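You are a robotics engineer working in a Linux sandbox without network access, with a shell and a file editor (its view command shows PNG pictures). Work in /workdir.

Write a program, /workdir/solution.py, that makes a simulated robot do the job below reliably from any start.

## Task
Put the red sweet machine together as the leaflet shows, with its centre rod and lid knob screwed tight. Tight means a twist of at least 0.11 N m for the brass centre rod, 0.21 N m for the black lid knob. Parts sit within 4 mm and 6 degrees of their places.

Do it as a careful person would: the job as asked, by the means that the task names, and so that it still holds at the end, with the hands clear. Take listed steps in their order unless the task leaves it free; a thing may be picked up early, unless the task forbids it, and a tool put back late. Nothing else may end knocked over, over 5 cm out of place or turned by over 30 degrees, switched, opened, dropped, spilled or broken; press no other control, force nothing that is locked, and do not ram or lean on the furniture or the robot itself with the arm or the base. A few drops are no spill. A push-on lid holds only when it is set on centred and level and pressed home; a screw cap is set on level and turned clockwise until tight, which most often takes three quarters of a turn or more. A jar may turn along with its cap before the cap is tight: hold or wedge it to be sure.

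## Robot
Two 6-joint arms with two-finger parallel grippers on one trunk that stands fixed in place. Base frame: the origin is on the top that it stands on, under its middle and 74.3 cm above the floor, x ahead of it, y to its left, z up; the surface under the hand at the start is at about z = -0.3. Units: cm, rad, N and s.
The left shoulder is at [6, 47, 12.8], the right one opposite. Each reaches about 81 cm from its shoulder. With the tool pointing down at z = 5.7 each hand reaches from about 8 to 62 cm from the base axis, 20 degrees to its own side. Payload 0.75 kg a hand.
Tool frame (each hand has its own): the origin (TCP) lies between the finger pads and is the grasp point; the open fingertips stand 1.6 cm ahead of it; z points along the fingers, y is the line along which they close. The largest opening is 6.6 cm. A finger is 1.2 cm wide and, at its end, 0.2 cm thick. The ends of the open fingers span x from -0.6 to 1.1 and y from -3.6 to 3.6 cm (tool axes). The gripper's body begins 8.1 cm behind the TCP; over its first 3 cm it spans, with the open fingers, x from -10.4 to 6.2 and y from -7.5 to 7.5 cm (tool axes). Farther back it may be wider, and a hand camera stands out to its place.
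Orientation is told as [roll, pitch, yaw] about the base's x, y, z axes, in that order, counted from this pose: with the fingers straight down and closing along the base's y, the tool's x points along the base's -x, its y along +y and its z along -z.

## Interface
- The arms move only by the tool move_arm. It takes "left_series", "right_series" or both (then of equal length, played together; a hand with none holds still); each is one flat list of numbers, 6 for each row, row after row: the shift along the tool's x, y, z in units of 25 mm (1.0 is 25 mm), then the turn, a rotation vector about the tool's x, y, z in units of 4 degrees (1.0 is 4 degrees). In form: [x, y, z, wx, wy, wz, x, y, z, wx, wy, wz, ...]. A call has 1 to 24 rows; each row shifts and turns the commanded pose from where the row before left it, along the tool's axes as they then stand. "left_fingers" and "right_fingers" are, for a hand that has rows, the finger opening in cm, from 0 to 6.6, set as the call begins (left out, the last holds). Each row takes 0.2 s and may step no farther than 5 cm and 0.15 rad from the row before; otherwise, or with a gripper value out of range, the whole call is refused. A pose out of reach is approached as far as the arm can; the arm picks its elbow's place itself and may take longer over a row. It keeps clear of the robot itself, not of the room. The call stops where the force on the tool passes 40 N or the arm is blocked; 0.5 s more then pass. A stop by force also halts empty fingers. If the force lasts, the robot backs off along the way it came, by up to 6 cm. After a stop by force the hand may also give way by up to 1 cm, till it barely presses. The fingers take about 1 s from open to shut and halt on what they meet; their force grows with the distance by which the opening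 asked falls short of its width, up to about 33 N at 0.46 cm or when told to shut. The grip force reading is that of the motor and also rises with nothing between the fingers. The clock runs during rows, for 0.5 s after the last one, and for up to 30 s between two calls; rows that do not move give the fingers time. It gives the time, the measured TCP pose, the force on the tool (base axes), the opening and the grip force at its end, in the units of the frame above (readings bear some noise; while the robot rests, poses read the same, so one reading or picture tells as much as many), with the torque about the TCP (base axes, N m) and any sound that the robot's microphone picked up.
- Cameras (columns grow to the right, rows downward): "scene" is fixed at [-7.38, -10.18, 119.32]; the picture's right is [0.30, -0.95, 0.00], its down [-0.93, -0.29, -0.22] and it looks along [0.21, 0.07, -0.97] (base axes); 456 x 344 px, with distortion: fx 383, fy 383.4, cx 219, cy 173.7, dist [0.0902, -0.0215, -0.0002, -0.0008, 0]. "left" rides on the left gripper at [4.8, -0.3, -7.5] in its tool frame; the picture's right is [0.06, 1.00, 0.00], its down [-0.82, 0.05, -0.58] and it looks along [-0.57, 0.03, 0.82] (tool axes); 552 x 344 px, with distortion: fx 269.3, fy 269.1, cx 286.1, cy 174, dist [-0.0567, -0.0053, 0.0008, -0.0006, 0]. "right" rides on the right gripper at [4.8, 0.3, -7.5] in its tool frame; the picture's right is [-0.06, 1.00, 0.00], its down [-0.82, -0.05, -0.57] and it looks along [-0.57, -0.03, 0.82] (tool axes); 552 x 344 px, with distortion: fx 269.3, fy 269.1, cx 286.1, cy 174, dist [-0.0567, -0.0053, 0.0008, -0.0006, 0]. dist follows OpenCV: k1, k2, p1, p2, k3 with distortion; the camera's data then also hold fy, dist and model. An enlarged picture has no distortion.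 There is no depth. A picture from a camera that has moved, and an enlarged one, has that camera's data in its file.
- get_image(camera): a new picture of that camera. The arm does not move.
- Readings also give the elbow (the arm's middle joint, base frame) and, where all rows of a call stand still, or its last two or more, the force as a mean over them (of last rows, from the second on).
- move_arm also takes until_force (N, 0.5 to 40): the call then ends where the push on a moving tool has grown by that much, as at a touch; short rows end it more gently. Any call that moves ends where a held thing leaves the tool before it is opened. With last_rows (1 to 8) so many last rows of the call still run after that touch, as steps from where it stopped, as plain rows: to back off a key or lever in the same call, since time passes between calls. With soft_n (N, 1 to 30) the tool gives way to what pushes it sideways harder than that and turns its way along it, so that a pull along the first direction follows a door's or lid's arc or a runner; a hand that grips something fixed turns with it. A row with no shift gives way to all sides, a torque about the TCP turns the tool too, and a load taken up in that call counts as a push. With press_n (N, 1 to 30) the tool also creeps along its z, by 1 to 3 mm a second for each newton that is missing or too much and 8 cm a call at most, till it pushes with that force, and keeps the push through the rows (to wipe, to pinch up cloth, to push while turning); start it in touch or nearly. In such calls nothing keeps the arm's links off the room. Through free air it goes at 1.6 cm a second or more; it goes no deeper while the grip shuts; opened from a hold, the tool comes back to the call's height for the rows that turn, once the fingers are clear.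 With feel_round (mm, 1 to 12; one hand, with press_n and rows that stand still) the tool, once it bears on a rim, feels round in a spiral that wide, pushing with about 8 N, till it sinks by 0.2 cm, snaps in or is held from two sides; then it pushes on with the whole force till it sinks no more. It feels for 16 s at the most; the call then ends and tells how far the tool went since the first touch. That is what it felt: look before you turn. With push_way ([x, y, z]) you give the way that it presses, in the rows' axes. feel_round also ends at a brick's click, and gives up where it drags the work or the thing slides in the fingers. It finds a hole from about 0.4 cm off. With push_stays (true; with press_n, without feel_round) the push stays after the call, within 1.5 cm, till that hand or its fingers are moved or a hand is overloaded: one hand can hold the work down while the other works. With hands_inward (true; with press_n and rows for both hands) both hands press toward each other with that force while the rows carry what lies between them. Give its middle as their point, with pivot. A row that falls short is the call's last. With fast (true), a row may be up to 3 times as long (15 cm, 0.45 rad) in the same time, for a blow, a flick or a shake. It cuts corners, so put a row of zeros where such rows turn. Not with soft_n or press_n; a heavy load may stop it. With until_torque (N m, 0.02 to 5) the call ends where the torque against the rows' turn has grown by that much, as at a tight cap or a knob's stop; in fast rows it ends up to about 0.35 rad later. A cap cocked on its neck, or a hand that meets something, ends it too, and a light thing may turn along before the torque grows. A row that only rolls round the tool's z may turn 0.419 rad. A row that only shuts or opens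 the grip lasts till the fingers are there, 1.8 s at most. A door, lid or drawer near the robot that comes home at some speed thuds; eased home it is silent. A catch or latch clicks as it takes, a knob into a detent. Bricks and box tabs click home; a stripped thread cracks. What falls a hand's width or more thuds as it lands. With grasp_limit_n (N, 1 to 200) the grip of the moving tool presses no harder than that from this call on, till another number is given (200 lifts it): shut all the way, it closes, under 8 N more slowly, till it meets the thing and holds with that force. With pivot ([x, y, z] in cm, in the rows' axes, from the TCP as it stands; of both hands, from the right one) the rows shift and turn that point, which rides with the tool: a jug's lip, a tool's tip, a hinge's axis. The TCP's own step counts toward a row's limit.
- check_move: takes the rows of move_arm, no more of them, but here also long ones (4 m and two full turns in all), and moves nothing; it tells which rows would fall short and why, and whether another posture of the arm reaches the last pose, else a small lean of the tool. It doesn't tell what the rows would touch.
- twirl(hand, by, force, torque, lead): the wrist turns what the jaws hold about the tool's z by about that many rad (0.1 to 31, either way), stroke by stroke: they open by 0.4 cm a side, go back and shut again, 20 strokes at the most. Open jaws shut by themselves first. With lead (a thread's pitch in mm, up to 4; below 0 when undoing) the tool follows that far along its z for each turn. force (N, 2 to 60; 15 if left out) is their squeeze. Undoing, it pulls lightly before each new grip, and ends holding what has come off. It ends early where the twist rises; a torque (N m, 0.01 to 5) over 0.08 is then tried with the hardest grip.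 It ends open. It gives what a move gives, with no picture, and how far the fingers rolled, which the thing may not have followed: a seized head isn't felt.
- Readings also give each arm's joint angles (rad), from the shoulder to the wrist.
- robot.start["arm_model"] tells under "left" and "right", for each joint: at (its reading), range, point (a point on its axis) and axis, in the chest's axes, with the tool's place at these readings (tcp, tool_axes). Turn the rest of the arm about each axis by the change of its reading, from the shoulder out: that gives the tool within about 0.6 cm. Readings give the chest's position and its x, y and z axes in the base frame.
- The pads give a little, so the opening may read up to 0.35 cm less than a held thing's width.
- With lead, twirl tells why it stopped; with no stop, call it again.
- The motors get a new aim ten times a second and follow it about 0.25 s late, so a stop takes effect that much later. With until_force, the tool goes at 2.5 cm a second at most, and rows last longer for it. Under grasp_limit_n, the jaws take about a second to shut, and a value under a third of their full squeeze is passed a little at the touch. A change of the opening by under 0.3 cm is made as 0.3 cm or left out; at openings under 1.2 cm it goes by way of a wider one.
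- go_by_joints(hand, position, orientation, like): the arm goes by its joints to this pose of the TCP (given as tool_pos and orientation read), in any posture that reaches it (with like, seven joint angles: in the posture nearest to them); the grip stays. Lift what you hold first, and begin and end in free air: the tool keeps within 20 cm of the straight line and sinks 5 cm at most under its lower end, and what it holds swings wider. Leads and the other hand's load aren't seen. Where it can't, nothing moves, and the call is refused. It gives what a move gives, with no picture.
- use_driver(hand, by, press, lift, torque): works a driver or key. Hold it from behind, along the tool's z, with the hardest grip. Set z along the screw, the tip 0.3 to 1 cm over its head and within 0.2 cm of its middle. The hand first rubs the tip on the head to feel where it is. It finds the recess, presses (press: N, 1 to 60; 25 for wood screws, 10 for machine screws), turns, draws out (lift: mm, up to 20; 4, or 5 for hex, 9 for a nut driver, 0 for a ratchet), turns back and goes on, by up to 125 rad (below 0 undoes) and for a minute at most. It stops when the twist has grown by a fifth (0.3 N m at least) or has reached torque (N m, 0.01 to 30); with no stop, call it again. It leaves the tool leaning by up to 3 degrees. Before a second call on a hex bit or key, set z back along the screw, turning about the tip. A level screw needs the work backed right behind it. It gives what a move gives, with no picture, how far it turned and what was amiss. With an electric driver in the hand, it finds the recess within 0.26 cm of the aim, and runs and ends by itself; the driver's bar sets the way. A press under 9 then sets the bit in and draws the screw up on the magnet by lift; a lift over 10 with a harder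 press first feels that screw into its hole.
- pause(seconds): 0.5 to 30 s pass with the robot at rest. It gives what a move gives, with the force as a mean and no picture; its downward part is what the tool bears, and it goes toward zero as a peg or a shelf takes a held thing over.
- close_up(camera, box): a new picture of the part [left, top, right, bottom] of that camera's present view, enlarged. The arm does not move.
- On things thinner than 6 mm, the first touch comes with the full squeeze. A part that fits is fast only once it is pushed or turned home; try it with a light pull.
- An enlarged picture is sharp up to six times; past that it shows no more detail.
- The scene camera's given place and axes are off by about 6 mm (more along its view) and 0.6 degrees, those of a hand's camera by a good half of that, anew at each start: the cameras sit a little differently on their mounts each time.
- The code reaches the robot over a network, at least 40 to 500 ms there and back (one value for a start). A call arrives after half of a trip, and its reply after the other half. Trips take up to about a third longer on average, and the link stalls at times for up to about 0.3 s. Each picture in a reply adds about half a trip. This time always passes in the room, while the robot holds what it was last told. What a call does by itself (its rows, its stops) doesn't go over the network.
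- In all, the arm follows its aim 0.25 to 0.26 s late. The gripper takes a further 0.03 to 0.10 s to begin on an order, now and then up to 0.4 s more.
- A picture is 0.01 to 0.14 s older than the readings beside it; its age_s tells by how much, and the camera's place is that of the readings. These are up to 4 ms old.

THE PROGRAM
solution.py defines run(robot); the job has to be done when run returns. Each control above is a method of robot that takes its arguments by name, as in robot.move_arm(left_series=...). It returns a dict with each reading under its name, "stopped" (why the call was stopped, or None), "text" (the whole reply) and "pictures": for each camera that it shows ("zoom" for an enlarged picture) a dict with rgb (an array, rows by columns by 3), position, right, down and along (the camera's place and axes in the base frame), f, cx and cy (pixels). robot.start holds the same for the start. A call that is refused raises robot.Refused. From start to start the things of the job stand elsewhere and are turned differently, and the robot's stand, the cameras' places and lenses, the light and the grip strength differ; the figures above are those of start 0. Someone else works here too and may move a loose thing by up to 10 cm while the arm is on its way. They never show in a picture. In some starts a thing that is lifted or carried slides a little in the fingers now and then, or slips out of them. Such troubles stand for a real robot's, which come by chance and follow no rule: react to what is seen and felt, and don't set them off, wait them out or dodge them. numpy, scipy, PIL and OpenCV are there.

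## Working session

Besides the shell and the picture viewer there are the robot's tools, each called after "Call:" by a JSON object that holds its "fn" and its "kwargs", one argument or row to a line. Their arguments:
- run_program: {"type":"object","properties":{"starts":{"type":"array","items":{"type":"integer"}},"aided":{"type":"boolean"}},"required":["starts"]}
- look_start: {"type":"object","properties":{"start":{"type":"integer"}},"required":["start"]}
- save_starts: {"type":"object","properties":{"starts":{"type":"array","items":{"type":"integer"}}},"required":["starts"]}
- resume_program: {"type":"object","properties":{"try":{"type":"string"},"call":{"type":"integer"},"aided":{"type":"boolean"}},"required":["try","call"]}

Start 0 reads:
time: 0.0
left_tool_pos: [28.72, 2.64, 24.8]
left_orientation: [0.016, 0.009, -0.004]
left_wrist_force: [1.2, -1.8, 1.4]
left_wrist_torque: [0.01, 0.02, -0.01]
left_grip_width: 6.59
left_gripper_force: 0.1
left_joint angles: [1.098, 0.621, 0.0, 0.572, 0.0, 1.967, 1.093]
left_elbow: [16.22, 27.1, 33.7]
right_tool_pos: [28.02, -31.15, 33.51]
right_orientation: [-0.009, 0.009, 0.002]
right_wrist_force: [-0.9, -0.8, -0.4]
right_wrist_torque: [0.01, 0.01, -0.01]
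right_grip_width: 6.59
right_gripper_force: 0.0
right_joint angles: [0.625, -0.225, 0.0, 1.452, -0.002, 1.925, 0.623]
right_elbow: [5.3, -47.51, 43.4]
chest position: [0.01, -0.0, 12.8]
chest axes: [[1.0, 0.0, 0.0], [0.0, 1.0, 0.0], [0.0, 0.0, 1.0]]
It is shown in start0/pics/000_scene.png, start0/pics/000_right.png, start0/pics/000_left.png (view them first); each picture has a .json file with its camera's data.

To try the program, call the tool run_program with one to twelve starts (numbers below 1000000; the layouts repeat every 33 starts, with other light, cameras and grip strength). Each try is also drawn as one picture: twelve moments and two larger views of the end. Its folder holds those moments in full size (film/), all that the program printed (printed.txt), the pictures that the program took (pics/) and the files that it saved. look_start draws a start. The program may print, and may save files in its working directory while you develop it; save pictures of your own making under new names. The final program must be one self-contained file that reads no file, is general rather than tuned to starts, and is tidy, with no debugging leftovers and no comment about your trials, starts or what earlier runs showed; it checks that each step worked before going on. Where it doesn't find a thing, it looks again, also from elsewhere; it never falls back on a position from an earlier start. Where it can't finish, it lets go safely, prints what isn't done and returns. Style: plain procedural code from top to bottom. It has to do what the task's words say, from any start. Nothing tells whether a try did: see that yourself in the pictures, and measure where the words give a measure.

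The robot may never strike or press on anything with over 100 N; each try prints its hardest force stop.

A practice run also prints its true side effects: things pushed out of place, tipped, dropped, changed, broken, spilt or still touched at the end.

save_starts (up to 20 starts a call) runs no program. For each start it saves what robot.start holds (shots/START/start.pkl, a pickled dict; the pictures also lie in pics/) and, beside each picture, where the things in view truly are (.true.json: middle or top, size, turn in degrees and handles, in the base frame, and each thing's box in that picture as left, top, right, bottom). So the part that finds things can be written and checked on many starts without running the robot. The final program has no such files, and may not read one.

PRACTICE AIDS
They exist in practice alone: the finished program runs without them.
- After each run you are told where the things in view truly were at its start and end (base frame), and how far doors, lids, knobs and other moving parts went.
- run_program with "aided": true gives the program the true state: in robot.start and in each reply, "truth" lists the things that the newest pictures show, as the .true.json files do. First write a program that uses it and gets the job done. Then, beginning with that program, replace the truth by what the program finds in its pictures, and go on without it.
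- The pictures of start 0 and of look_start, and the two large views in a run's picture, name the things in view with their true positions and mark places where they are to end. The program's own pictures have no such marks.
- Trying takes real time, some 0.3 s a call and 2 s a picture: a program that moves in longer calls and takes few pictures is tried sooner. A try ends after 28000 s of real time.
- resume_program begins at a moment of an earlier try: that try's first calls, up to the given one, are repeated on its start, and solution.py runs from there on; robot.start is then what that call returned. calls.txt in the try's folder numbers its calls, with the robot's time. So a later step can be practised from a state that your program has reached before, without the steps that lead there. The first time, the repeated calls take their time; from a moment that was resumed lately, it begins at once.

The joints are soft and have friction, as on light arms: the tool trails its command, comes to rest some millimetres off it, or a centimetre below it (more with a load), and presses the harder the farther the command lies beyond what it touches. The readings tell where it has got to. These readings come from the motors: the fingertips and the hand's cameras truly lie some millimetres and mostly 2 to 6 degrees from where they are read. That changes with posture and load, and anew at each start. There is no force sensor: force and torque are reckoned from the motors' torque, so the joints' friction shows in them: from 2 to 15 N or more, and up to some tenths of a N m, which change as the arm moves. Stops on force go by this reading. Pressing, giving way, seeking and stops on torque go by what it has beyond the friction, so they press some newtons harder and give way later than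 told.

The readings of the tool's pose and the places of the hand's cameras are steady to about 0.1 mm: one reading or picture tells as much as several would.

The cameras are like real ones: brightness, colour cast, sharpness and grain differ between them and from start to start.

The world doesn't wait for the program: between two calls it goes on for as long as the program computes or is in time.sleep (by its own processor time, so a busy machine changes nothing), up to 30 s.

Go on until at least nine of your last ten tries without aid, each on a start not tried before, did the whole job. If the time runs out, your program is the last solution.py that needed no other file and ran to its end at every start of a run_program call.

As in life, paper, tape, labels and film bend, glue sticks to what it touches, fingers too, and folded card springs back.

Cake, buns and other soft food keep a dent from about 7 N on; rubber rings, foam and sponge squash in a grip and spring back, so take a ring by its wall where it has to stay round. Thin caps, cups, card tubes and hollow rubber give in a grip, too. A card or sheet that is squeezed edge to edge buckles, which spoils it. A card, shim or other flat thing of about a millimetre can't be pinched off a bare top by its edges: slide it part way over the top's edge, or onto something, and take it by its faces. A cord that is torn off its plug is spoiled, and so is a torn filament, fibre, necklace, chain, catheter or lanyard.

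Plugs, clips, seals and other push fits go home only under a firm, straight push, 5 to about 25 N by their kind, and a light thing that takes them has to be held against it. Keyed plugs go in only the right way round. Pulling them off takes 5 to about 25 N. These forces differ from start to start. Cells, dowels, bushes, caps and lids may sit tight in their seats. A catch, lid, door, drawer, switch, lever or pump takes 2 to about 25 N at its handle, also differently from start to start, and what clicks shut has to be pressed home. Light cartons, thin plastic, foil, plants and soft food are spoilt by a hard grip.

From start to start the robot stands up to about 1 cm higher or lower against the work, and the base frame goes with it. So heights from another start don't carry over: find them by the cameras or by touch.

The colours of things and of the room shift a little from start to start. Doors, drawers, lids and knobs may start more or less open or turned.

```bash
cd /workdir; ls -laR . | head -50; cat start0/pics/*.json
```

```text
.:
total 16
drwxr-xr-x  4 agent agent 4096 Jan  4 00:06 .
drwxr-xr-x 22 root  root  4096 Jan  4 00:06 ..
drwxr-xr-x  2 agent agent 4096 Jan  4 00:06 pics
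drwxr-xr-x  3 agent agent 4096 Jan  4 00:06 start0

./pics:
total 8
drwxr-xr-x 2 agent agent 4096 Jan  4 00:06 .
drwxr-xr-x 4 agent agent 4096 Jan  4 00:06 ..

./start0:
total 12
drwxr-xr-x 3 agent agent 4096 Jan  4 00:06 .
drwxr-xr-x 4 agent agent 4096 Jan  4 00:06 ..
drwxr-xr-x 2 agent agent 4096 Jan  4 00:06 pics

./start0/pics:
total 824
drwxr-xr-x 2 agent agent   4096 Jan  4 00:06 .
drwxr-xr-x 3 agent agent   4096 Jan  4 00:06 ..
-rw-r--r-- 1 agent agent    274 Jan  1  1970 000_left.json
-rw-r--r-- 1 agent agent 305936 Jan  1  1970 000_left.png
-rw-r--r-- 1 agent agent    277 Jan  1  1970 000_right.json
-rw-r--r-- 1 agent agent 238659 Jan  1  1970 000_right.png
-rw-r--r-- 1 agent agent    276 Jan  1  1970 000_scene.json
-rw-r--r-- 1 agent agent 271600 Jan  1  1970 000_scene.png
{"position": [23.96, 2.25, 32.29], "right": [-0.0544, 0.9984, 0.0163], "down": [0.8222, 0.0356, 0.5681], "along": [0.5667, 0.0442, -0.8228], "f": 269.3, "cx": 286.1, "cy": 174.0, "fy": 269.1, "dist": [-0.0567, -0.0053, 0.0008, -0.0006, 0], "model": "radial", "age_s": 0.118}{"position": [23.31, -30.71, 41.0], "right": [0.0598, 0.9982, -0.0088], "down": [0.8224, -0.0442, 0.5673], "along": [0.5659, -0.0411, -0.8234], "f": 269.3, "cx": 286.1, "cy": 174.0, "fy": 269.1, "dist": [-0.0567, -0.0053, 0.0008, -0.0006, 0], "model": "radial", "age_s": 0.118}{"position": [-7.38, -10.18, 119.32], "right": [0.301, -0.9536, 0.0], "down": [-0.9292, -0.2933, -0.2247], "along": [0.2143, 0.0676, -0.9744], "f": 383.0, "cx": 219.0, "cy": 173.7, "fy": 383.4, "dist": [0.0902, -0.0215, -0.0002, -0.0008, 0], "model": "radial", "age_s": 0.134}
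```

View /workdir/start0/pics/000_scene.png

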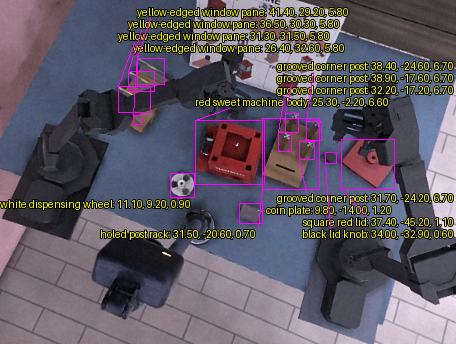

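View /workdir/start0/pics/000_right.png

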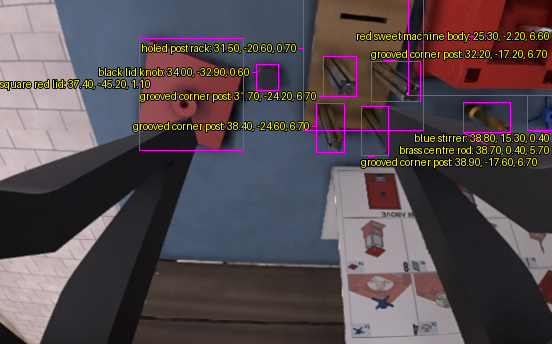

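View /workdir/start0/pics/000_left.png

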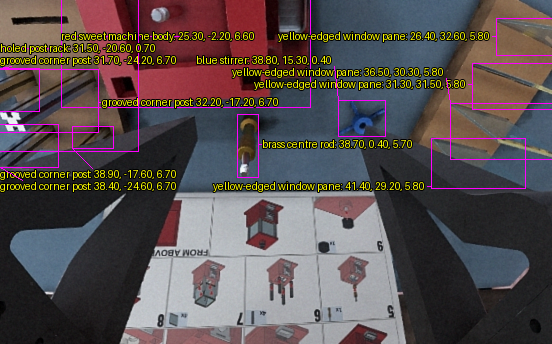

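Call:
{"fn": "save_starts", "kwargs": {
  "starts": [0,1,2,3,4,5,6,7,8,9,10,11,12,13,14,15,16,17,18,19]
}}

```text
shots/0: start.pkl, pics/000_scene.true.json, pics/000_right.true.json, pics/000_left.true.json
shots/1: start.pkl, pics/000_scene.true.json, pics/000_right.true.json, pics/000_left.true.json
shots/2: start.pkl, pics/000_scene.true.json, pics/000_right.true.json, pics/000_left.true.json
shots/3: start.pkl, pics/000_scene.true.json, pics/000_right.true.json, pics/000_left.true.json
shots/4: start.pkl, pics/000_scene.true.json, pics/000_right.true.json, pics/000_left.true.json
shots/5: start.pkl, pics/000_scene.true.json, pics/000_right.true.json, pics/000_left.true.json
shots/6: start.pkl, pics/000_scene.true.json, pics/000_right.true.json, pics/000_left.true.json
shots/7: start.pkl, pics/000_scene.true.json, pics/000_right.true.json, pics/000_left.true.json
shots/8: start.pkl, pics/000_scene.true.json, pics/000_right.true.json, pics/000_left.true.json
shots/9: start.pkl, pics/000_scene.true.json, pics/000_right.true.json, pics/000_left.true.json
shots/10: start.pkl, pics/000_scene.true.json, pics/000_right.true.json, pics/000_left.true.json
shots/11: start.pkl, pics/000_scene.true.json, pics/000_right.true.json, pics/000_left.true.json
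shots/12: start.pkl, pics/000_scene.true.json, pics/000_right.true.json, pics/000_left.true.json
shots/13: start.pkl, pics/000_scene.true.json, pics/000_right.true.json, pics/000_left.true.json
shots/14: start.pkl, pics/000_scene.true.json, pics/000_right.true.json, pics/000_left.true.json
shots/15: start.pkl, pics/000_scene.true.json, pics/000_right.true.json, pics/000_left.true.json
shots/16: start.pkl, pics/000_scene.true.json, pics/000_right.true.json, pics/000_left.true.json
shots/17: start.pkl, pics/000_scene.true.json, pics/000_right.true.json, pics/000_left.true.json
shots/18: start.pkl, pics/000_scene.true.json, pics/000_right.true.json, pics/000_left.true.json
shots/19: start.pkl, pics/000_scene.true.json, pics/000_right.true.json, pics/000_left.true.json
```

Call:
{"fn": "save_starts", "kwargs": {
  "starts": [20,21,22,23,24,25,26,27,28,29,30,31,32]
}}

```text
shots/20: start.pkl, pics/000_scene.true.json, pics/000_right.true.json, pics/000_left.true.json
shots/21: start.pkl, pics/000_scene.true.json, pics/000_right.true.json, pics/000_left.true.json
shots/22: start.pkl, pics/000_scene.true.json, pics/000_right.true.json, pics/000_left.true.json
shots/23: start.pkl, pics/000_scene.true.json, pics/000_right.true.json, pics/000_left.true.json
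shots/24: start.pkl, pics/000_scene.true.json, pics/000_right.true.json, pics/000_left.true.json
shots/25: start.pkl, pics/000_scene.true.json, pics/000_right.true.json, pics/000_left.true.json
shots/26: start.pkl, pics/000_scene.true.json, pics/000_right.true.json, pics/000_left.true.json
shots/27: start.pkl, pics/000_scene.true.json, pics/000_right.true.json, pics/000_left.true.json
shots/28: start.pkl, pics/000_scene.true.json, pics/000_right.true.json, pics/000_left.true.json
shots/29: start.pkl, pics/000_scene.true.json, pics/000_right.true.json, pics/000_left.true.json
shots/30: start.pkl, pics/000_scene.true.json, pics/000_right.true.json, pics/000_left.true.json
shots/31: start.pkl, pics/000_scene.true.json, pics/000_right.true.json, pics/000_left.true.json
shots/32: start.pkl, pics/000_scene.true.json, pics/000_right.true.json, pics/000_left.true.json
```

```bash
cd /workdir; ls shots/0 shots/0/pics; python3 -c "
import json,pickle
for c in ['scene','left','right']:
    print(c)
    d=json.load(open('shots/0/pics/000_%s.true.json'%c))
    print(json.dumps(d)[:6000])
s=pickle.load(open('shots/0/start.pkl','rb'))
for k,v in s.items():
    if k=='pictures':
        for c,p in v.items(): print(c,{kk:(vv if kk!='rgb' else vv.shape) for kk,vv in p.items()})
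    else: print(k,repr(v))
"; nproc; free -g; python3 -V; pip list 2>/dev/null
```

```text
shots/0:
pics
start.pkl

shots/0/pics:
000_left.json
000_left.png
000_left.true.json
000_right.json
000_right.png
000_right.true.json
000_scene.json
000_scene.png
000_scene.true.json
scene
{"time_s": 0.0, "things": [{"name": "red sweet machine body", "centre": [25.3, -2.2, 6.6], "size": [15.6, 19.0, 13.7], "yaw": -178.0, "tilt": 0, "foot_top_z": [-0.3, 13.4], "box": [195, 120, 264, 184]}, {"name": "grooved corner post", "centre": [32.2, -17.2, 6.7], "size": [1.6, 1.6, 12.8], "yaw": -94.0, "tilt": 0, "foot_top_z": [0.3, 13.1], "box": [278, 132, 291, 151]}, {"name": "grooved corner post", "centre": [38.9, -17.6, 6.7], "size": [1.6, 1.6, 12.8], "yaw": -94.0, "tilt": 0, "foot_top_z": [0.3, 13.1], "box": [285, 113, 298, 132]}, {"name": "grooved corner post", "centre": [31.7, -24.2, 6.7], "size": [1.6, 1.6, 12.8], "yaw": -94.0, "tilt": 0, "foot_top_z": [0.3, 13.1], "box": [299, 141, 314, 159]}, {"name": "grooved corner post", "centre": [38.4, -24.6, 6.7], "size": [1.6, 1.6, 12.8], "yaw": -94.0, "tilt": 0, "foot_top_z": [0.3, 13.1], "box": [306, 121, 321, 140]}, {"name": "yellow-edged window pane", "centre": [26.4, 32.6, 5.8], "size": [9.5, 0.3, 10.9], "yaw": -103.0, "tilt": 2, "foot_top_z": [0.3, 11.2], "box": [133, 115, 141, 124]}, {"name": "yellow-edged window pane", "centre": [31.3, 31.5, 5.8], "size": [9.5, 0.3, 10.9], "yaw": -103.0, "tilt": 2, "foot_top_z": [0.3, 11.2], "box": [118, 86, 150, 112]}, {"name": "yellow-edged window pane", "centre": [36.5, 30.3, 5.8], "size": [9.5, 0.3, 10.9], "yaw": -103.0, "tilt": 2, "foot_top_z": [0.3, 11.2], "box": [128, 71, 154, 91]}, {"name": "yellow-edged window pane", "centre": [41.4, 29.2, 5.8], "size": [9.5, 0.3, 10.9], "yaw": -103.0, "tilt":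 2, "foot_top_z": [0.3, 11.2], "box": [137, 58, 164, 84]}, {"name": "coin plate", "centre": [9.8, -14.0, 1.2], "size": [5.9, 3.2, 5.5], "yaw": 86.0, "tilt": 40, "foot_top_z": [-2.0, 4.3], "box": [239, 203, 262, 223]}, {"name": "white dispensing wheel", "centre": [11.1, 9.2, 0.9], "size": [7.5, 7.5, 2.4], "yaw": -13.0, "tilt": 0, "foot_top_z": [-0.3, 2.1], "box": [170, 173, 194, 197]}, {"name": "blue stirrer", "centre": [38.8, 15.3, 0.4], "size": [6.8, 6.8, 1.4], "yaw": -58.0, "tilt": 0, "foot_top_z": [-0.3, 1.1]}, {"name": "square red lid", "centre": [37.4, -45.2, 1.1], "size": [13.2, 13.2, 2.8], "yaw": 159.0, "tilt": 0, "foot_top_z": [-0.3, 2.5], "box": [341, 139, 394, 189]}, {"name": "brass centre rod", "centre": [38.7, 0.4, 5.7], "size": [2.2, 2.2, 12.0], "yaw": -116.0, "tilt": 0, "foot_top_z": [-0.3, 11.7]}, {"name": "black lid knob", "centre": [34.0, -32.9, 0.6], "size": [3.2, 3.2, 1.8], "yaw": -126.0, "tilt": 0, "foot_top_z": [-0.3, 1.5], "box": [325, 152, 336, 163]}, {"name": "holed post rack", "centre": [31.5, -20.6, 0.7], "size": [12.0, 20.0, 2.0], "yaw": -94.0, "tilt": 0, "foot_top_z": [-0.3, 1.7], "box": [262, 118, 319, 189]}]}
left
{"time_s": 0.0, "things": [{"name": "red sweet machine body", "centre": [25.3, -2.2, 6.6], "size": [15.6, 19.0, 13.7], "yaw": -178.0, "tilt": 0, "foot_top_z": [-0.3, 13.4], "box": [61, -29, 310, 107]}, {"name": "grooved corner post", "centre": [32.2, -17.2, 6.7], "size": [1.6, 1.6, 12.8], "yaw": -94.0, "tilt": 0, "foot_top_z": [0.3, 13.1], "box": [-1, 69, 98, 132]}, {"name": "grooved corner post", "centre": [38.9, -17.6, 6.7], "size": [1.6, 1.6, 12.8], "yaw": -94.0, "tilt": 0, "foot_top_z": [0.3, 13.1], "box": [72, 126, 113, 148]}, {"name": "grooved corner post", "centre": [31.7, -24.2, 6.7], "size": [1.6, 1.6, 12.8], "yaw": -94.0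, "tilt": 0, "foot_top_z": [0.3, 13.1], "box": [-16, 68, 39, 111]}, {"name": "grooved corner post", "centre": [38.4, -24.6, 6.7], "size": [1.6, 1.6, 12.8], "yaw": -94.0, "tilt": 0, "foot_top_z": [0.3, 13.1], "box": [-13, 124, 58, 167]}, {"name": "yellow-edged window pane", "centre": [26.4, 32.6, 5.8], "size": [9.5, 0.3, 10.9], "yaw": -103.0, "tilt": 2, "foot_top_z": [0.3, 11.2], "box": [496, 18, 581, 55]}, {"name": "yellow-edged window pane", "centre": [31.3, 31.5, 5.8], "size": [9.5, 0.3, 10.9], "yaw": -103.0, "tilt": 2, "foot_top_z": [0.3, 11.2], "box": [472, 63, 586, 109]}, {"name": "yellow-edged window pane", "centre": [36.5, 30.3, 5.8], "size": [9.5, 0.3, 10.9], "yaw": -103.0, "tilt": 2, "foot_top_z": [0.3, 11.2], "box": [450, 103, 560, 159]}, {"name": "yellow-edged window pane", "centre": [41.4, 29.2, 5.8], "size": [9.5, 0.3, 10.9], "yaw": -103.0, "tilt": 2, "foot_top_z": [0.3, 11.2], "box": [431, 138, 525, 188]}, {"name": "coin plate", "centre": [9.8, -14.0, 1.2], "size": [5.9, 3.2, 5.5], "yaw": 86.0, "tilt": 40, "foot_top_z": [-2.0, 4.3]}, {"name": "white dispensing wheel", "centre": [11.1, 9.2, 0.9], "size": [7.5, 7.5, 2.4], "yaw": -13.0, "tilt": 0, "foot_top_z": [-0.3, 2.1]}, {"name": "blue stirrer", "centre": [38.8, 15.3, 0.4], "size": [6.8, 6.8, 1.4], "yaw": -58.0, "tilt": 0, "foot_top_z": [-0.3, 1.1], "box": [338, 100, 385, 136]}, {"name": "square red lid", "centre": [37.4, -45.2, 1.1], "size": [13.2, 13.2, 2.8], "yaw": 159.0, "tilt": 0, "foot_top_z": [-0.3, 2.5]}, {"name": "brass centre rod", "centre": [38.7, 0.4, 5.7], "size": [2.2, 2.2, 12.0], "yaw": -116.0, "tilt": 0, "foot_top_z": [-0.3, 11.7], "box": [237, 114, 258, 177]}, {"name": "black lid knob", "centre": [34.0, -32.9, 0.6], "size": [3.2, 3.2, 1.8], "yaw": -126.0, "tilt": 0, "foot_top_z": [-0.3, 1.5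]}, {"name": "holed post rack", "centre": [31.5, -20.6, 0.7], "size": [12.0, 20.0, 2.0], "yaw": -94.0, "tilt": 0, "foot_top_z": [-0.3, 1.7], "box": [-17, -25, 138, 151]}]}
right
{"time_s": 0.0, "things": [{"name": "red sweet machine body", "centre": [25.3, -2.2, 6.6], "size": [15.6, 19.0, 13.7], "yaw": -178.0, "tilt": 0, "foot_top_z": [-0.3, 13.4], "box": [408, -26, 585, 95]}, {"name": "grooved corner post", "centre": [32.2, -17.2, 6.7], "size": [1.6, 1.6, 12.8], "yaw": -94.0, "tilt": 0, "foot_top_z": [0.3, 13.1], "box": [371, 61, 420, 101]}, {"name": "grooved corner post", "centre": [38.9, -17.6, 6.7], "size": [1.6, 1.6, 12.8], "yaw": -94.0, "tilt": 0, "foot_top_z": [0.3, 13.1], "box": [361, 106, 388, 155]}, {"name": "grooved corner post", "centre": [31.7, -24.2, 6.7], "size": [1.6, 1.6, 12.8], "yaw": -94.0, "tilt": 0, "foot_top_z": [0.3, 13.1], "box": [323, 56, 356, 96]}, {"name": "grooved corner post", "centre": [38.4, -24.6, 6.7], "size": [1.6, 1.6, 12.8], "yaw": -94.0, "tilt": 0, "foot_top_z": [0.3, 13.1], "box": [316, 103, 344, 152]}, {"name": "yellow-edged window pane", "centre": [26.4, 32.6, 5.8], "size": [9.5, 0.3, 10.9], "yaw": -103.0, "tilt": 2, "foot_top_z": [0.3, 11.2]}, {"name": "yellow-edged window pane", "centre": [31.3, 31.5, 5.8], "size": [9.5, 0.3, 10.9], "yaw": -103.0, "tilt": 2, "foot_top_z": [0.3, 11.2]}, {"name": "yellow-edged window pane", "centre": [36.5, 30.3, 5.8], "size": [9.5, 0.3, 10.9], "yaw": -103.0, "tilt": 2, "foot_top_z": [0.3, 11.2]}, {"name": "yellow-edged window pane", "centre": [41.4, 29.2, 5.8], "size": [9.5, 0.3, 10.9], "yaw": -103.0, "tilt": 2, "foot_top_z": [0.3, 11.2]}, {"name": "coin plate", "centre": [9.8, -14.0, 1.2], "size": [5.9, 3.2, 5.5], "yaw": 86.0, "tilt": 40, "foot_top_z": [-2.0, 4.3]}, {"name": "white dispensing wheel",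 "centre": [11.1, 9.2, 0.9], "size": [7.5, 7.5, 2.4], "yaw": -13.0, "tilt": 0, "foot_top_z": [-0.3, 2.1]}, {"name": "blue stirrer", "centre": [38.8, 15.3, 0.4], "size": [6.8, 6.8, 1.4], "yaw": -58.0, "tilt": 0, "foot_top_z": [-0.3, 1.1], "box": [527, 95, 568, 130]}, {"name": "square red lid", "centre": [37.4, -45.2, 1.1], "size": [13.2, 13.2, 2.8], "yaw": 159.0, "tilt": 0, "foot_top_z": [-0.3, 2.5], "box": [139, 38, 243, 150]}, {"name": "brass centre rod", "centre": [38.7, 0.4, 5.7], "size": [2.2, 2.2, 12.0], "yaw": -116.0, "tilt": 0, "foot_top_z": [-0.3, 11.7], "box": [463, 102, 510, 132]}, {"name": "black lid knob", "centre": [34.0, -32.9, 0.6], "size": [3.2, 3.2, 1.8], "yaw": -126.0, "tilt": 0, "foot_top_z": [-0.3, 1.5], "box": [256, 64, 278, 90]}, {"name": "holed post rack", "centre": [31.5, -20.6, 0.7], "size": [12.0, 20.0, 2.0], "yaw": -94.0, "tilt": 0, "foot_top_z": [-0.3, 1.7], "box": [303, -28, 423, 130]}]}
stopped None
text 'time: 0.0\nleft_tool_pos: [28.72, 2.64, 24.8]\nleft_orientation: [0.016, 0.009, -0.004]\nleft_wrist_force: [1.2, -1.8, 1.4]\nleft_wrist_torque: [0.01, 0.02, -0.01]\nleft_grip_width: 6.59\nleft_gripper_force: 0.1\nleft_joint angles: [1.098, 0.621, 0.0, 0.572, 0.0, 1.967, 1.093]\nleft_elbow: [16.22, 27.1, 33.7]\nright_tool_pos: [28.02, -31.15, 33.51]\nright_orientation: [-0.009, 0.009, 0.002]\nright_wrist_force: [-0.9, -0.8, -0.4]\nright_wrist_torque: [0.01, 0.01, -0.01]\nright_grip_width: 6.59\nright_gripper_force: 0.0\nright_joint angles: [0.625, -0.225, 0.0, 1.452, -0.002, 1.925, 0.623]\nright_elbow: [5.3, -47.51, 43.4]\nchest position: [0.01, -0.0, 12.8]\nchest axes: [[1.0, 0.0, 0.0], [0.0, 1.0, 0.0], [0.0, 0.0, 1.0]]'
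time 0.0
left_tool_pos [28.72, 2.64, 24.8]
left_orientation [0.016, 0.009, -0.004]
left_wrist_force [1.2, -1.8, 1.4]
left_wrist_torque [0.01, 0.02, -0.01]
left_grip_width 6.59
left_gripper_force 0.1
left_joint angles [1.098, 0.621, 0.0, 0.572, 0.0, 1.967, 1.093]
left_elbow [16.22, 27.1, 33.7]
right_tool_pos [28.02, -31.15, 33.51]
right_orientation [-0.009, 0.009, 0.002]
right_wrist_force [-0.9, -0.8, -0.4]
right_wrist_torque [0.01, 0.01, -0.01]
right_grip_width 6.59
right_gripper_force 0.0
right_joint angles [0.625, -0.225, 0.0, 1.452, -0.002, 1.925, 0.623]
right_elbow [5.3, -47.51, 43.4]
chest position [0.01, -0.0, 12.8]
chest axes [[1.0, 0.0, 0.0], [0.0, 1.0, 0.0], [0.0, 0.0, 1.0]]
scene {'position': array([ -7.38, -10.18, 119.32]), 'right': array([ 0.301 , -0.9536,  0.    ]), 'down': array([-0.9292, -0.2933, -0.2247]), 'along': array([ 0.2143,  0.0676, -0.9744]), 'f': 383.0, 'cx': 219.0, 'cy': 173.7, 'fy': 383.4, 'dist': array([ 0.0902, -0.0215, -0.0002, -0.0008,  0.    ]), 'model': 'radial', 'age_s': 0.134, 'rgb': (344, 456, 3)}
right {'position': array([ 23.31, -30.71,  41.  ]), 'right': array([ 0.0598,  0.9982, -0.0088]), 'down': array([ 0.8224, -0.0442,  0.5673]), 'along': array([ 0.5659, -0.0411, -0.8234]), 'f': 269.3, 'cx': 286.1, 'cy': 174.0, 'fy': 269.1, 'dist': array([-0.0567, -0.0053,  0.0008, -0.0006,  0.    ]), 'model': 'radial', 'age_s': 0.118, 'rgb': (344, 552, 3)}
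left {'position': array([23.96,  2.25, 32.29]), 'right': array([-0.0544,  0.9984,  0.0163]), 'down': array([0.8222, 0.0356, 0.5681]), 'along': array([ 0.5667,  0.0442, -0.8228]), 'f': 269.3, 'cx': 286.1, 'cy': 174.0, 'fy': 269.1, 'dist': array([-0.0567, -0.0053,  0.0008, -0.0006,  0.    ]), 'model': 'radial', 'age_s': 0.118, 'rgb': (344, 552, 3)}
arm_model {'left': {'at': [1.09729, 0.62151, 0.0, 0.57194, 0.0007, 1.96664, 1.09275], 'range': [[-3.05433, 3.05433], [-1.81514, 1.22173], [0.0, 0.0], [0.03491, 3.10669], [-3.05433, 3.05433], [-1.8326, 2.19911], [-3.05433, 3.05433]], 'point': [[6.0, 47.0, -4.8], [6.0, 47.0, 0.0], [6.0, 47.0, 0.0], [16.17, 27.15, 20.93], [24.65, 10.6, 28.29], [28.89, 2.32, 31.98], [28.8, 2.5, 21.5]], 'axis': [[0.0, 0.0, -1.0], [0.8899, 0.4561, 0.0], [0.0, 0.0, 0.0], [0.8899, 0.4561, 0.0], [-0.424, 0.8274, -0.3684], [0.8901, 0.4559, -0.0006], [0.009, -0.0163, 0.9998]], 'slides': [False, False, False, False, False, False, False], 'tcp': [28.72, 2.65, 12.01], 'tool_axes': [[-1.0, 0.0039, 0.0083], [0.004, 0.9999, 0.0162], [-0.0082, 0.0163, -0.9998]]}, 'right': {'at': [0.6257, -0.22462, 0.0, 1.45264, -0.00105, 1.92597, 0.62308], 'range': [[-3.05433, 3.05433], [-1.81514, 1.22173], [0.0, 0.0], [0.03491, 3.10669], [-3.05433, 3.05433], [-1.8326, 2.19911], [-3.05433, 3.05433]], 'point': [[6.0, -47.0, -4.8], [6.0, -47.0, 0.0], [6.0, -47.0, 0.0], [5.29, -47.51, 30.58], [20.56, -36.48, 37.3], [28.19, -30.97, 40.66], [28.09, -31.05, 30.19]], 'axis': [[0.0, 0.0, 1.0], [-0.5856, 0.8106, 0.0], [0.0, 0.0, 0.0], [-0.5856, 0.8106, 0.0], [0.7634, 0.5516, 0.3361], [-0.5854, 0.8108, -0.0009], [-0.0095, -0.008, -0.9999]], 'slides': [False, False, False, False, False, False, False], 'tcp': [28.01, -31.13, 20.69], 'tool_axes': [[-1.0, -0.0015, 0.0087], [-0.0015, 1.0, -0.008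], [-0.0087, -0.008, -0.9999]]}}
2
               total        used        free      shared  buff/cache   available
Mem:               3           0           3           0           0           3
Swap:              0           0           0
Python 3.13.15
```

```bash
cd /workdir; python3 -c "
import json,pickle
import numpy as np, cv2, scipy
print(cv2.__version__, scipy.__version__, np.__version__)
for s in range(33):
    d=json.load(open('shots/%d/pics/000_scene.true.json'%s))
    st=pickle.load(open('shots/%d/start.pkl'%s,'rb'))
    print('---',s, st['left_tool_pos'], st['right_tool_pos'], st['pictures']['scene']['position'],st['pictures']['scene']['f'], st['pictures']['scene']['rgb'].shape, st['pictures']['left']['f'],st['pictures']['left']['rgb'].shape, st['arm_model']['left']['point'][0])
    seen=set()
    for t in d['things']:
        if t['name'] in seen: continue
        seen.add(t['name'])
        print('   %-26s'%t['name'],t['centre'],t['size'],t['yaw'],t['tilt'],t['foot_top_z'])
" | head -150
```

```text
4.12.0 1.16.1 2.3.5
--- 0 [28.72, 2.64, 24.8] [28.02, -31.15, 33.51] [ -7.38 -10.18 119.32] 383.0 (344, 456, 3) 269.3 (344, 552, 3) [6.0, 47.0, -4.8]
   red sweet machine body     [25.3, -2.2, 6.6] [15.6, 19.0, 13.7] -178.0 0 [-0.3, 13.4]
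   grooved corner post        [32.2, -17.2, 6.7] [1.6, 1.6, 12.8] -94.0 0 [0.3, 13.1]
   yellow-edged window pane   [26.4, 32.6, 5.8] [9.5, 0.3, 10.9] -103.0 2 [0.3, 11.2]
   coin plate                 [9.8, -14.0, 1.2] [5.9, 3.2, 5.5] 86.0 40 [-2.0, 4.3]
   white dispensing wheel     [11.1, 9.2, 0.9] [7.5, 7.5, 2.4] -13.0 0 [-0.3, 2.1]
   blue stirrer               [38.8, 15.3, 0.4] [6.8, 6.8, 1.4] -58.0 0 [-0.3, 1.1]
   square red lid             [37.4, -45.2, 1.1] [13.2, 13.2, 2.8] 159.0 0 [-0.3, 2.5]
   brass centre rod           [38.7, 0.4, 5.7] [2.2, 2.2, 12.0] -116.0 0 [-0.3, 11.7]
   black lid knob             [34.0, -32.9, 0.6] [3.2, 3.2, 1.8] -126.0 0 [-0.3, 1.5]
   holed post rack            [31.5, -20.6, 0.7] [12.0, 20.0, 2.0] -94.0 0 [-0.3, 1.7]
--- 1 [31.23, 16.45, 24.3] [33.56, -10.78, 24.23] [ -4.47 -51.38  98.61] 392.1 (344, 456, 3) 269.3 (344, 552, 3) [6.0, 47.0, -4.8]
   red sweet machine body     [37.6, 14.9, 5.9] [15.6, 19.0, 13.7] 94.0 0 [-0.9, 12.8]
   grooved corner post        [37.4, -12.1, 6.1] [1.6, 1.6, 12.8] -91.0 0 [-0.3, 12.5]
   yellow-edged window pane   [28.8, 38.0, 5.1] [9.5, 0.3, 10.9] -115.0 2 [-0.3, 10.6]
   coin plate                 [28.5, 2.0, 0.5] [5.9, 3.2, 5.5] 123.0 40 [-2.6, 3.7]
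   white dispensing wheel     [15.4, 0.1, 0.3] [7.5, 7.5, 2.4] 108.0 0 [-0.9, 1.5]
   blue stirrer               [2.4, 16.4, -0.2] [6.8, 6.8, 1.4] 95.0 0 [-0.9, 0.5]
   square red lid             [34.1, -41.6, 0.5] [13.2, 13.2, 2.8] 46.0 0 [-0.9, 1.9]
   brass centre rod           [47.7, 0.4, 5.1] [2.2, 2.2, 12.0] -82.0 0 [-0.9, 11.0]
   black lid knob             [19.5, 13.0, 0.0] [3.2, 3.2, 1.8] -146.0 0 [-0.9, 0.9]
   holed post rack            [36.9, -15.6, 0.1] [12.0, 20.0, 2.0] -91.0 0 [-0.9, 1.1]
--- 2 [28.07, 6.58, 29.22] [32.83, -25.77, 24.93] [-16.91  66.79 114.78] 468.0 (344, 456, 3) 269.3 (344, 552, 3) [6.0, 47.0, -4.8]
   red sweet machine body     [22.7, 3.1, 6.5] [15.6, 19.0, 13.7] -79.0 0 [-0.4, 13.3]
   grooved corner post        [28.6, -15.6, 6.6] [1.6, 1.6, 12.8] -94.0 0 [0.2, 13.0]
   yellow-edged window pane   [30.3, 31.4, 5.7] [9.5, 0.3, 10.9] -87.0 2 [0.2, 11.1]
   coin plate                 [45.9, -10.4, 1.1] [5.9, 3.2, 5.5] -43.0 40 [-2.0, 4.2]
   white dispensing wheel     [14.6, 20.9, 0.8] [7.5, 7.5, 2.4] 75.0 0 [-0.4, 2.0]
   blue stirrer               [41.6, 7.9, 0.3] [6.8, 6.8, 1.4] -105.0 0 [-0.4, 1.0]
   square red lid             [24.8, -38.0, 1.0] [13.2, 13.2, 2.8] 143.0 0 [-0.4, 2.4]
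   brass centre rod           [45.1, -2.7, 5.6] [2.2, 2.2, 12.0] -87.0 0 [-0.4, 11.6]
   black lid knob             [48.9, -20.8, 0.5] [3.2, 3.2, 1.8] -161.0 0 [-0.4, 1.4]
   holed post rack            [27.8, -19.0, 0.6] [12.0, 20.0, 2.0] -94.0 0 [-0.4, 1.6]
--- 3 [39.63, 46.95, 27.31] [33.47, -43.6, 27.86] [-42.1  -90.36 109.87] 468.0 (344, 456, 3) 269.3 (344, 552, 3) [6.0, 47.0, -4.8]
   red sweet machine body     [23.5, -14.3, 6.5] [15.6, 19.0, 13.7] -101.0 0 [-0.3, 13.4]
   grooved corner post        [27.8, -32.9, 6.7] [1.6, 1.6, 12.8] -84.0 0 [0.3, 13.1]
   yellow-edged window pane   [14.5, 17.3, 5.7] [9.5, 0.3, 10.9] -90.0 2 [0.3, 11.2]
   coin plate                 [41.1, -10.4, 1.1] [5.9, 3.2, 5.5] 69.0 40 [-2.0, 4.3]
   white dispensing wheel     [20.6, 1.4, 0.9] [7.5, 7.5, 2.4] -84.0 0 [-0.3, 2.1]
   blue stirrer               [47.4, 5.8, 0.4] [6.8, 6.8, 1.4] 69.0 0 [-0.3, 1.1]
   square red lid             [24.8, -56.1, 1.1] [13.2, 13.2, 2.8] -116.0 0 [-0.3, 2.5]
   black lid knob             [51.6, -33.9, 0.6] [3.2, 3.2, 1.8] -25.0 0 [-0.3, 1.5]
   holed post rack            [27.6, -36.4, 0.7] [12.0, 20.0, 2.0] -84.0 0 [-0.3, 1.7]
   slotted pane rack          [22.2, 17.3, 1.0] [12.4, 20.0, 2.6] -90.0 0 [-0.3, 2.3]
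--- 4 [32.87, 12.73, 24.94] [29.99, -18.59, 24.99] [-31.77  60.89  63.77] 366.8 (344, 456, 3) 269.3 (344, 552, 3) [6.0, 47.0, -4.8]
   red sweet machine body     [28.6, 6.0, 6.7] [15.6, 19.0, 13.7] -94.0 0 [-0.2, 13.5]
   grooved corner post        [32.4, -15.4, 6.8] [1.6, 1.6, 12.8] -74.0 0 [0.4, 13.2]
   yellow-edged window pane   [26.9, 35.2, 5.9] [9.5, 0.3, 10.9] -90.0 2 [0.4, 11.3]
   coin plate                 [10.9, -7.5, 1.3] [5.9, 3.2, 5.5] 146.0 40 [-1.9, 4.4]
   white dispensing wheel     [14.1, 15.9, 1.0] [7.5, 7.5, 2.4] -90.0 0 [-0.2, 2.2]
   blue stirrer               [42.7, 20.0, 0.5] [6.8, 6.8, 1.4] -73.0 0 [-0.2, 1.2]
   square red lid             [9.9, -23.7, 1.2] [13.2, 13.2, 2.8] -74.0 0 [-0.2, 2.6]
   brass centre rod           [45.3, -6.4, 5.8] [2.2, 2.2, 12.0] -69.0 0 [-0.2, 11.8]
   black lid knob             [13.6, -1.9, 0.7] [3.2, 3.2, 1.8] 57.0 0 [-0.2, 1.6]
   holed post rack            [32.8, -18.9, 0.8] [12.0, 20.0, 2.0] -74.0 0 [-0.2, 1.8]
--- 5 [39.62, 47.06, 27.8] [31.46, -27.42, 28.47] [-25.21  61.79  79.17] 451.2 (344, 456, 3) 269.3 (344, 552, 3) [6.0, 47.0, -4.8]
   red sweet machine body     [16.7, 0.4, 6.2] [15.6, 19.0, 13.7] -171.0 0 [-0.7, 13.0]
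   grooved corner post        [18.9, -14.6, 6.3] [1.6, 1.6, 12.8] -87.0 0 [-0.1, 12.7]
   yellow-edged window pane   [9.6, 27.4, 5.4] [9.5, 0.3, 10.9] -74.0 2 [-0.1, 10.8]
   coin plate                 [35.4, -18.7, 0.8] [5.9, 3.2, 5.5] -83.0 40 [-2.4, 3.9]
   white dispensing wheel     [41.2, -1.6, 0.5] [7.5, 7.5, 2.4] -114.0 0 [-0.7, 1.7]
   blue stirrer               [34.6, 17.4, 0.0] [6.8, 6.8, 1.4] -78.0 0 [-0.7, 0.7]
   square red lid             [42.0, -35.6, 0.7] [13.2, 13.2, 2.8] 12.0 0 [-0.7, 2.1]
   brass centre rod           [41.6, -11.6, 5.3] [2.2, 2.2, 12.0] -58.0 0 [-0.7, 11.3]
   black lid knob             [30.1, -39.0, 0.2] [3.2, 3.2, 1.8] -1.0 0 [-0.7, 1.1]
   holed post rack            [18.6, -18.2, 0.3] [12.0, 20.0, 2.0] -87.0 0 [-0.7, 1.3]
--- 6 [32.4, 13.88, 24.45] [26.55, -11.27, 29.31] [-21.58  55.34  85.21] 446.5 (344, 456, 3) 269.3 (344, 552, 3) [6.0, 47.0, -4.8]
   red sweet machine body     [28.8, 6.4, 6.2] [15.6, 19.0, 13.7] -88.0 0 [-0.6, 13.1]
   grooved corner post        [22.4, -8.7, 6.4] [1.6, 1.6, 12.8] -80.0 0 [0.0, 12.8]
   yellow-edged window pane   [28.7, 31.7, 5.4] [9.5, 0.3, 10.9] -62.0 2 [0.0, 10.9]
   coin plate                 [44.2, 1.9, 0.8] [5.9, 3.2, 5.5] 26.0 40 [-2.3, 3.9]
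   white dispensing wheel     [10.0, 21.3, 0.6] [7.5, 7.5, 2.4] 2.0 0 [-0.6, 1.8]
   blue stirrer               [34.3, 20.0, 0.1] [6.8, 6.8, 1.4] -95.0 0 [-0.6, 0.8]
   square red lid             [40.2, -37.4, 0.8] [13.2, 13.2, 2.8] 69.0 0 [-0.6, 2.2]
   brass centre rod           [41.9, -10.0, 5.3] [2.2, 2.2, 12.0] -112.0 0 [-0.6, 11.3]
   black lid knob             [12.0, 8.2, 0.3] [3.2, 3.2, 1.8] 125.0 0 [-0.6, 1.2]
   holed post rack            [22.5, -12.2, 0.4] [12.0, 20.0, 2.0] -80.0 0 [-0.6, 1.4]
--- 7 [39.66, 47.07, 29.12] [35.23, -47.18, 29.68] [-20.02  43.93  94.81] 427.2 (344, 456, 3) 269.3 (344, 552, 3) [6.0, 47.0, -4.8]
   red sweet machine body     [23.4, -8.4, 6.6] [15.6, 19.0, 13.7] -87.0 0 [-0.3, 13.4]
   grooved corner post        [36.9, -29.7, 6.7] [1.6, 1.6, 12.8] -92.0 0 [0.3, 13.1]
   yellow-edged window pane   [17.3, 22.7, 5.8] [9.5, 0.3, 10.9] -104.0 2 [0.3, 11.2]
   coin plate                 [36.9, -7.0, 1.2] [5.9, 3.2, 5.5] -84.0 40 [-1.9, 4.3]
   white dispensing wheel     [30.8, 7.1, 0.9] [7.5, 7.5, 2.4] -90.0 0 [-0.3, 2.1]
   blue stirrer               [44.1, 6.8, 0.4] [6.8, 6.8, 1.4] -161.0 0 [-0.3, 1.1]
   square red lid             [24.5, -49.9, 1.1] [13.2, 13.2, 2.8] 76.0 0 [-0.3, 2.5]
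   brass centre rod           [32.2, -23.2, 5.7] [2.2, 2.2, 12.0] -60.0 0 [-0.3, 11.7]
   black lid knob             [3.6, -16.7, 0.6] [3.2, 3.2, 1.8] -143.0 0 [-0.3, 1.5]
   holed post rack            [36.3, -33.2, 0.7] [12.0, 20.0, 2.0] -92.0 0 [-0.3, 1.7]
--- 8 [33.28, 11.66, 26.97] [35.25, -22.23, 24.4] [-19.25  52.7   73.6 ] 407.2 (344, 456, 3) 269.3 (344, 552, 3) [6.0, 47.0, -4.8]
   red sweet machine body     [34.3, 7.4, 5.9] [15.6, 19.0, 13.7] -93.0 0 [-0.9, 12.8]
   grooved corner post        [31.8, -12.5, 6.1] [1.6, 1.6, 12.8] -95.0 0 [-0.3, 12.5]
   yellow-edged window pane   [36.5, 32.5, 5.1] [9.5, 0.3, 10.9] -75.0 2 [-0.3, 10.6]
   coin plate                 [48.7, -9.0, 0.5] [5.9, 3.2, 5.5] -62.0 40 [-2.6, 3.7]
   white dispensing wheel     [13.3, -2.4, 0.3] [7.5, 7.5, 2.4] -87.0 0 [-0.9, 1.5]
   blue stirrer               [39.1, 20.6, -0.2] [6.8, 6.8, 1.4] -94.0 0 [-0.9, 0.5]
   square red lid             [24.6, -37.1, 0.5] [13.2, 13.2, 2.8] 161.0 0 [-0.9, 1.9]
   brass centre rod           [29.1, -4.9, 5.1] [2.2, 2.2, 12.0] -92.0 0 [-0.9, 11.0]
   black lid knob             [47.5, -22.1, 0.0] [3.2, 3.2, 1.8] 173.0 0 [-0.9, 0.9]
   holed post rack            [31.0, -16.0, 0.1] [12.0, 20.0, 2.0] -95.0 0 [-0.9, 1.1]
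--- 9 [30.04, 46.96, 31.43] [31.32, -27.7, 31.8] [ -8.81  50.39 102.31] 416.6 (344, 456, 3) 269.3 (344, 552, 3) [6.0, 47.0, -4.8]
   red sweet machine body     [26.3, 0.0, 6.4] [15.6, 19.0, 13.7] -91.0 0 [-0.5, 13.2]
   grooved corner post        [30.2, -23.3, 6.5] [1.6, 1.6, 12.8] -97.0 0 [0.1, 12.9]
   yellow-edged window pane   [20.2, 29.0, 5.6] [9.5, 0.3, 10.9] -80.0 2 [0.1, 11.0]
   coin plate                 [8.6, -17.0, 1.0] [5.9, 3.2, 5.5] 123.0 40 [-2.2, 4.1]
   white dispensing wheel     [14.1, 14.5, 0.7] [7.5, 7.5, 2.4] -91.0 0 [-0.5, 1.9]
   blue stirrer               [33.2, 14.3, 0.2] [6.8, 6.8, 1.4] 165.0 0 [-0.5, 0.9]
   square red lid             [25.8, -44.6, 0.9] [13.2, 13.2, 2.8] 128.0 0 [-0.5, 2.3]
   brass centre rod           [30.1, -16.3, 5.5] [2.2, 2.2, 12.0] -90.0 0 [-0.5, 11.5]
   black lid knob             [43.1, -8.5, 0.4] [3.2, 3.2, 1.8] 88.0 0 [-0.5, 1.3]
   holed post rack            [29.3, -26.7, 0.5] [12.0, 20.0, 2.0] -97.0 0 [-0.5, 1.5]
--- 10 [33.49, 10.97, 24.27] [32.15, -14.43, 24.3] [ -12.1  -107.16  147.59] 468.0 (344, 456, 3) 269.3 (344, 552, 3) [6.0, 47.0, -4.8]
   red sweet machine body     [15.6, 4.4, 6.0] [15.6, 19.0, 13.7] -179.0 0 [-0.9, 12.8]
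   grooved corner post        [32.1, -10.8, 6.1] [1.6, 1.6, 12.8] -85.0 0 [-0.3, 12.5]
   yellow-edged window pane   [22.6, 25.6, 5.2] [9.5, 0.3, 10.9] -73.0 2 [-0.3, 10.6]
   coin plate                 [46.3, 0.9, 0.6] [5.9, 3.2, 5.5] 178.0 40 [-2.6, 3.7]
   white dispensing wheel     [5.6, 30.2, 0.3] [7.5, 7.5, 2.4] 91.0 0 [-0.9, 1.5]
   blue stirrer               [36.2, 9.5, -0.2] [6.8, 6.8, 1.4] 38.0 0 [-0.9, 0.5]
   square red lid             [39.9, -34.4, 0.5] [13.2, 13.2, 2.8] 167.0 0 [-0.9, 1.9]
   brass centre rod           [29.5, -4.5, 5.1] [2.2, 2.2, 12.0] -77.0 0 [-0.9, 11.1]
   black lid knob             [14.6, -16.2, 0.0] [3.2, 3.2, 1.8] -90.0 0 [-0.9, 0.9]
   holed post rack            [31.9, -14.3, 0.1] [12.0, 20.0, 2.0] -85.0 0 [-0.9, 1.1]
--- 11 [34.22, 8.38, 24.86] [32.27, -26.61, 28.44] [-15.71  63.44 124.53] 468.0 (344, 456, 3) 269.3 (344, 552, 3) [6.0, 47.0, -4.8]
   red sweet machine body     [29.5, 3.0, 6.6] [15.6, 19.0, 13.7] -93.0 0 [-0.3, 13.4]
   grooved corner post        [32.8, -15.8, 6.7] [1.6, 1.6, 12.8] -86.0 0 [0.3, 13.1]
   yellow-edged window pane   [22.9, 32.0, 5.8] [9.5, 0.3, 10.9] -95.0 2 [0.3, 11.2]
   coin plate                 [4.5, -14.4, 1.2] [5.9, 3.2, 5.5] -19.0 40 [-1.9, 4.3]
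   white dispensing wheel     [47.7, 6.2, 0.9] [7.5, 7.5, 2.4] -113.0 0 [-0.3, 2.1]
   blue stirrer               [9.7, 19.2, 0.4] [6.8, 6.8, 1.4] -57.0 0 [-0.3, 1.1]
   square red lid             [27.6, -39.7, 1.1] [13.2, 13.2, 2.8] 155.0 0 [-0.3, 2.5]
   brass centre rod           [45.1, -9.3, 5.7] [2.2, 2.2, 12.0] -90.0 0 [-0.3, 11.7]
   black lid knob             [10.4, 6.8, 0.6] [3.2, 3.2, 1.8] 105.0 0 [-0.3, 1.5]
   holed post rack            [32.5, -19.3, 0.7] [12.0, 20.0, 2.0] -86.0 0 [-0.3, 1.7]
--- 12 [30.14, 18.43, 24.58] [34.94, -5.23, 24.5] [-79.32 -96.3  111.05] 468.0 (344, 456, 3) 269.3 (344, 552, 3) [6.0, 47.0, -4.8]
   red sweet machine body     [25.7, 13.4, 6.2] [15.6, 19.0, 13.7] -97.0 0 [-0.6, 13.1]
   grooved corner post        [34.9, -11.4, 6.4] [1.6, 1.6, 12.8] -98.0 0 [0.0, 12.8]
   yellow-edged window pane   [26.1, 33.1, 5.4] [9.5, 0.3, 10.9] -104.0 2 [0.0, 10.9]
   coin plate                 [6.5, 10.4, 0.8] [5.9, 3.2, 5.5] 149.0 40 [-2.3, 4.0]
   white dispensing wheel     [43.2, 13.8, 0.6] [7.5, 7.5, 2.4] -8.0 0 [-0.6, 1.8]
   blue stirrer               [3.1, 26.4, 0.1] [6.8, 6.8, 1.4] 110.0 0 [-0.6, 0.8]
   square red lid             [7.0, -27.7, 0.8] [13.2, 13.2, 2.8] 174.0 0 [-0.6, 2.2]
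   brass centre rod           [31.1, -3.2, 5.4] [2.2, 2.2, 12.0] -60.0 0 [-0.6, 11.4]
   black lid knob             [35.3, -30.2, 0.3] [3.2, 3.2, 1.8] -110.0 0 [-0.6, 1.2]
   holed post rack            [33.9, -14.8, 0.4] [12.0, 20.0, 2.0] -98.0 0 [-0.6, 1.4]
--- 13 [31.99, 14.81, 25.05] [31.92, -14.82, 25.01] [ -6.89  14.28 106.81] 451.7 (344, 456, 3) 269.3 (344, 552, 3) [6.0, 47.0, -4.8]
   red sweet machine body     [15.7, 7.8, 6.6] [15.6, 19.0, 13.7] -87.0 0 [-0.2, 13.5]
   grooved corner post        [15.8, -8.4, 6.8] [1.6, 1.6, 12.8] -77.0 0 [0.4, 13.2]
   yellow-edged window pane   [21.7, 36.0, 5.8] [9.5, 0.3, 10.9] -87.0 2 [0.4, 11.3]
   coin plate                 [30.8, 1.9, 1.2] [5.9, 3.2, 5.5] -34.0 40 [-1.9, 4.4]
   white dispensing wheel     [20.5, 22.5, 1.0] [7.5, 7.5, 2.4] -97.0 0 [-0.2, 2.2]Traceback (most recent call last):
  File "<string>", line 13, in <module>
    print('   %-26s'%t['name'],t['centre'],t['size'],t['yaw'],t['tilt'],t['foot_top_z'])
    ~~~~~^^^^^^^^^^^^^^^^^^^^^^^^^^^^^^^^^^^^^^^^^^^^^^^^^^^^^^^^^^^^^^^^^^^^^^^^^^^^^^^
BrokenPipeError: [Errno 32] Broken pipe
```

```bash
cd /workdir; python3 -c "
import cv2,numpy as np
ims=[cv2.imread('shots/%d/pics/000_scene.png'%s) for s in range(12)]
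print([i.shape for i in ims])
ims=[cv2.resize(i,(456,344)) for i in ims]
cv2.imwrite('pics/m.png',np.vstack([np.hstack(ims[i*4:i*4+4]) for i in range(3)]))
"
```

```text
[(344, 456, 3), (344, 456, 3), (344, 456, 3), (344, 456, 3), (344, 456, 3), (344, 456, 3), (344, 456, 3), (344, 456, 3), (344, 456, 3), (344, 456, 3), (344, 456, 3), (344, 456, 3)]
```

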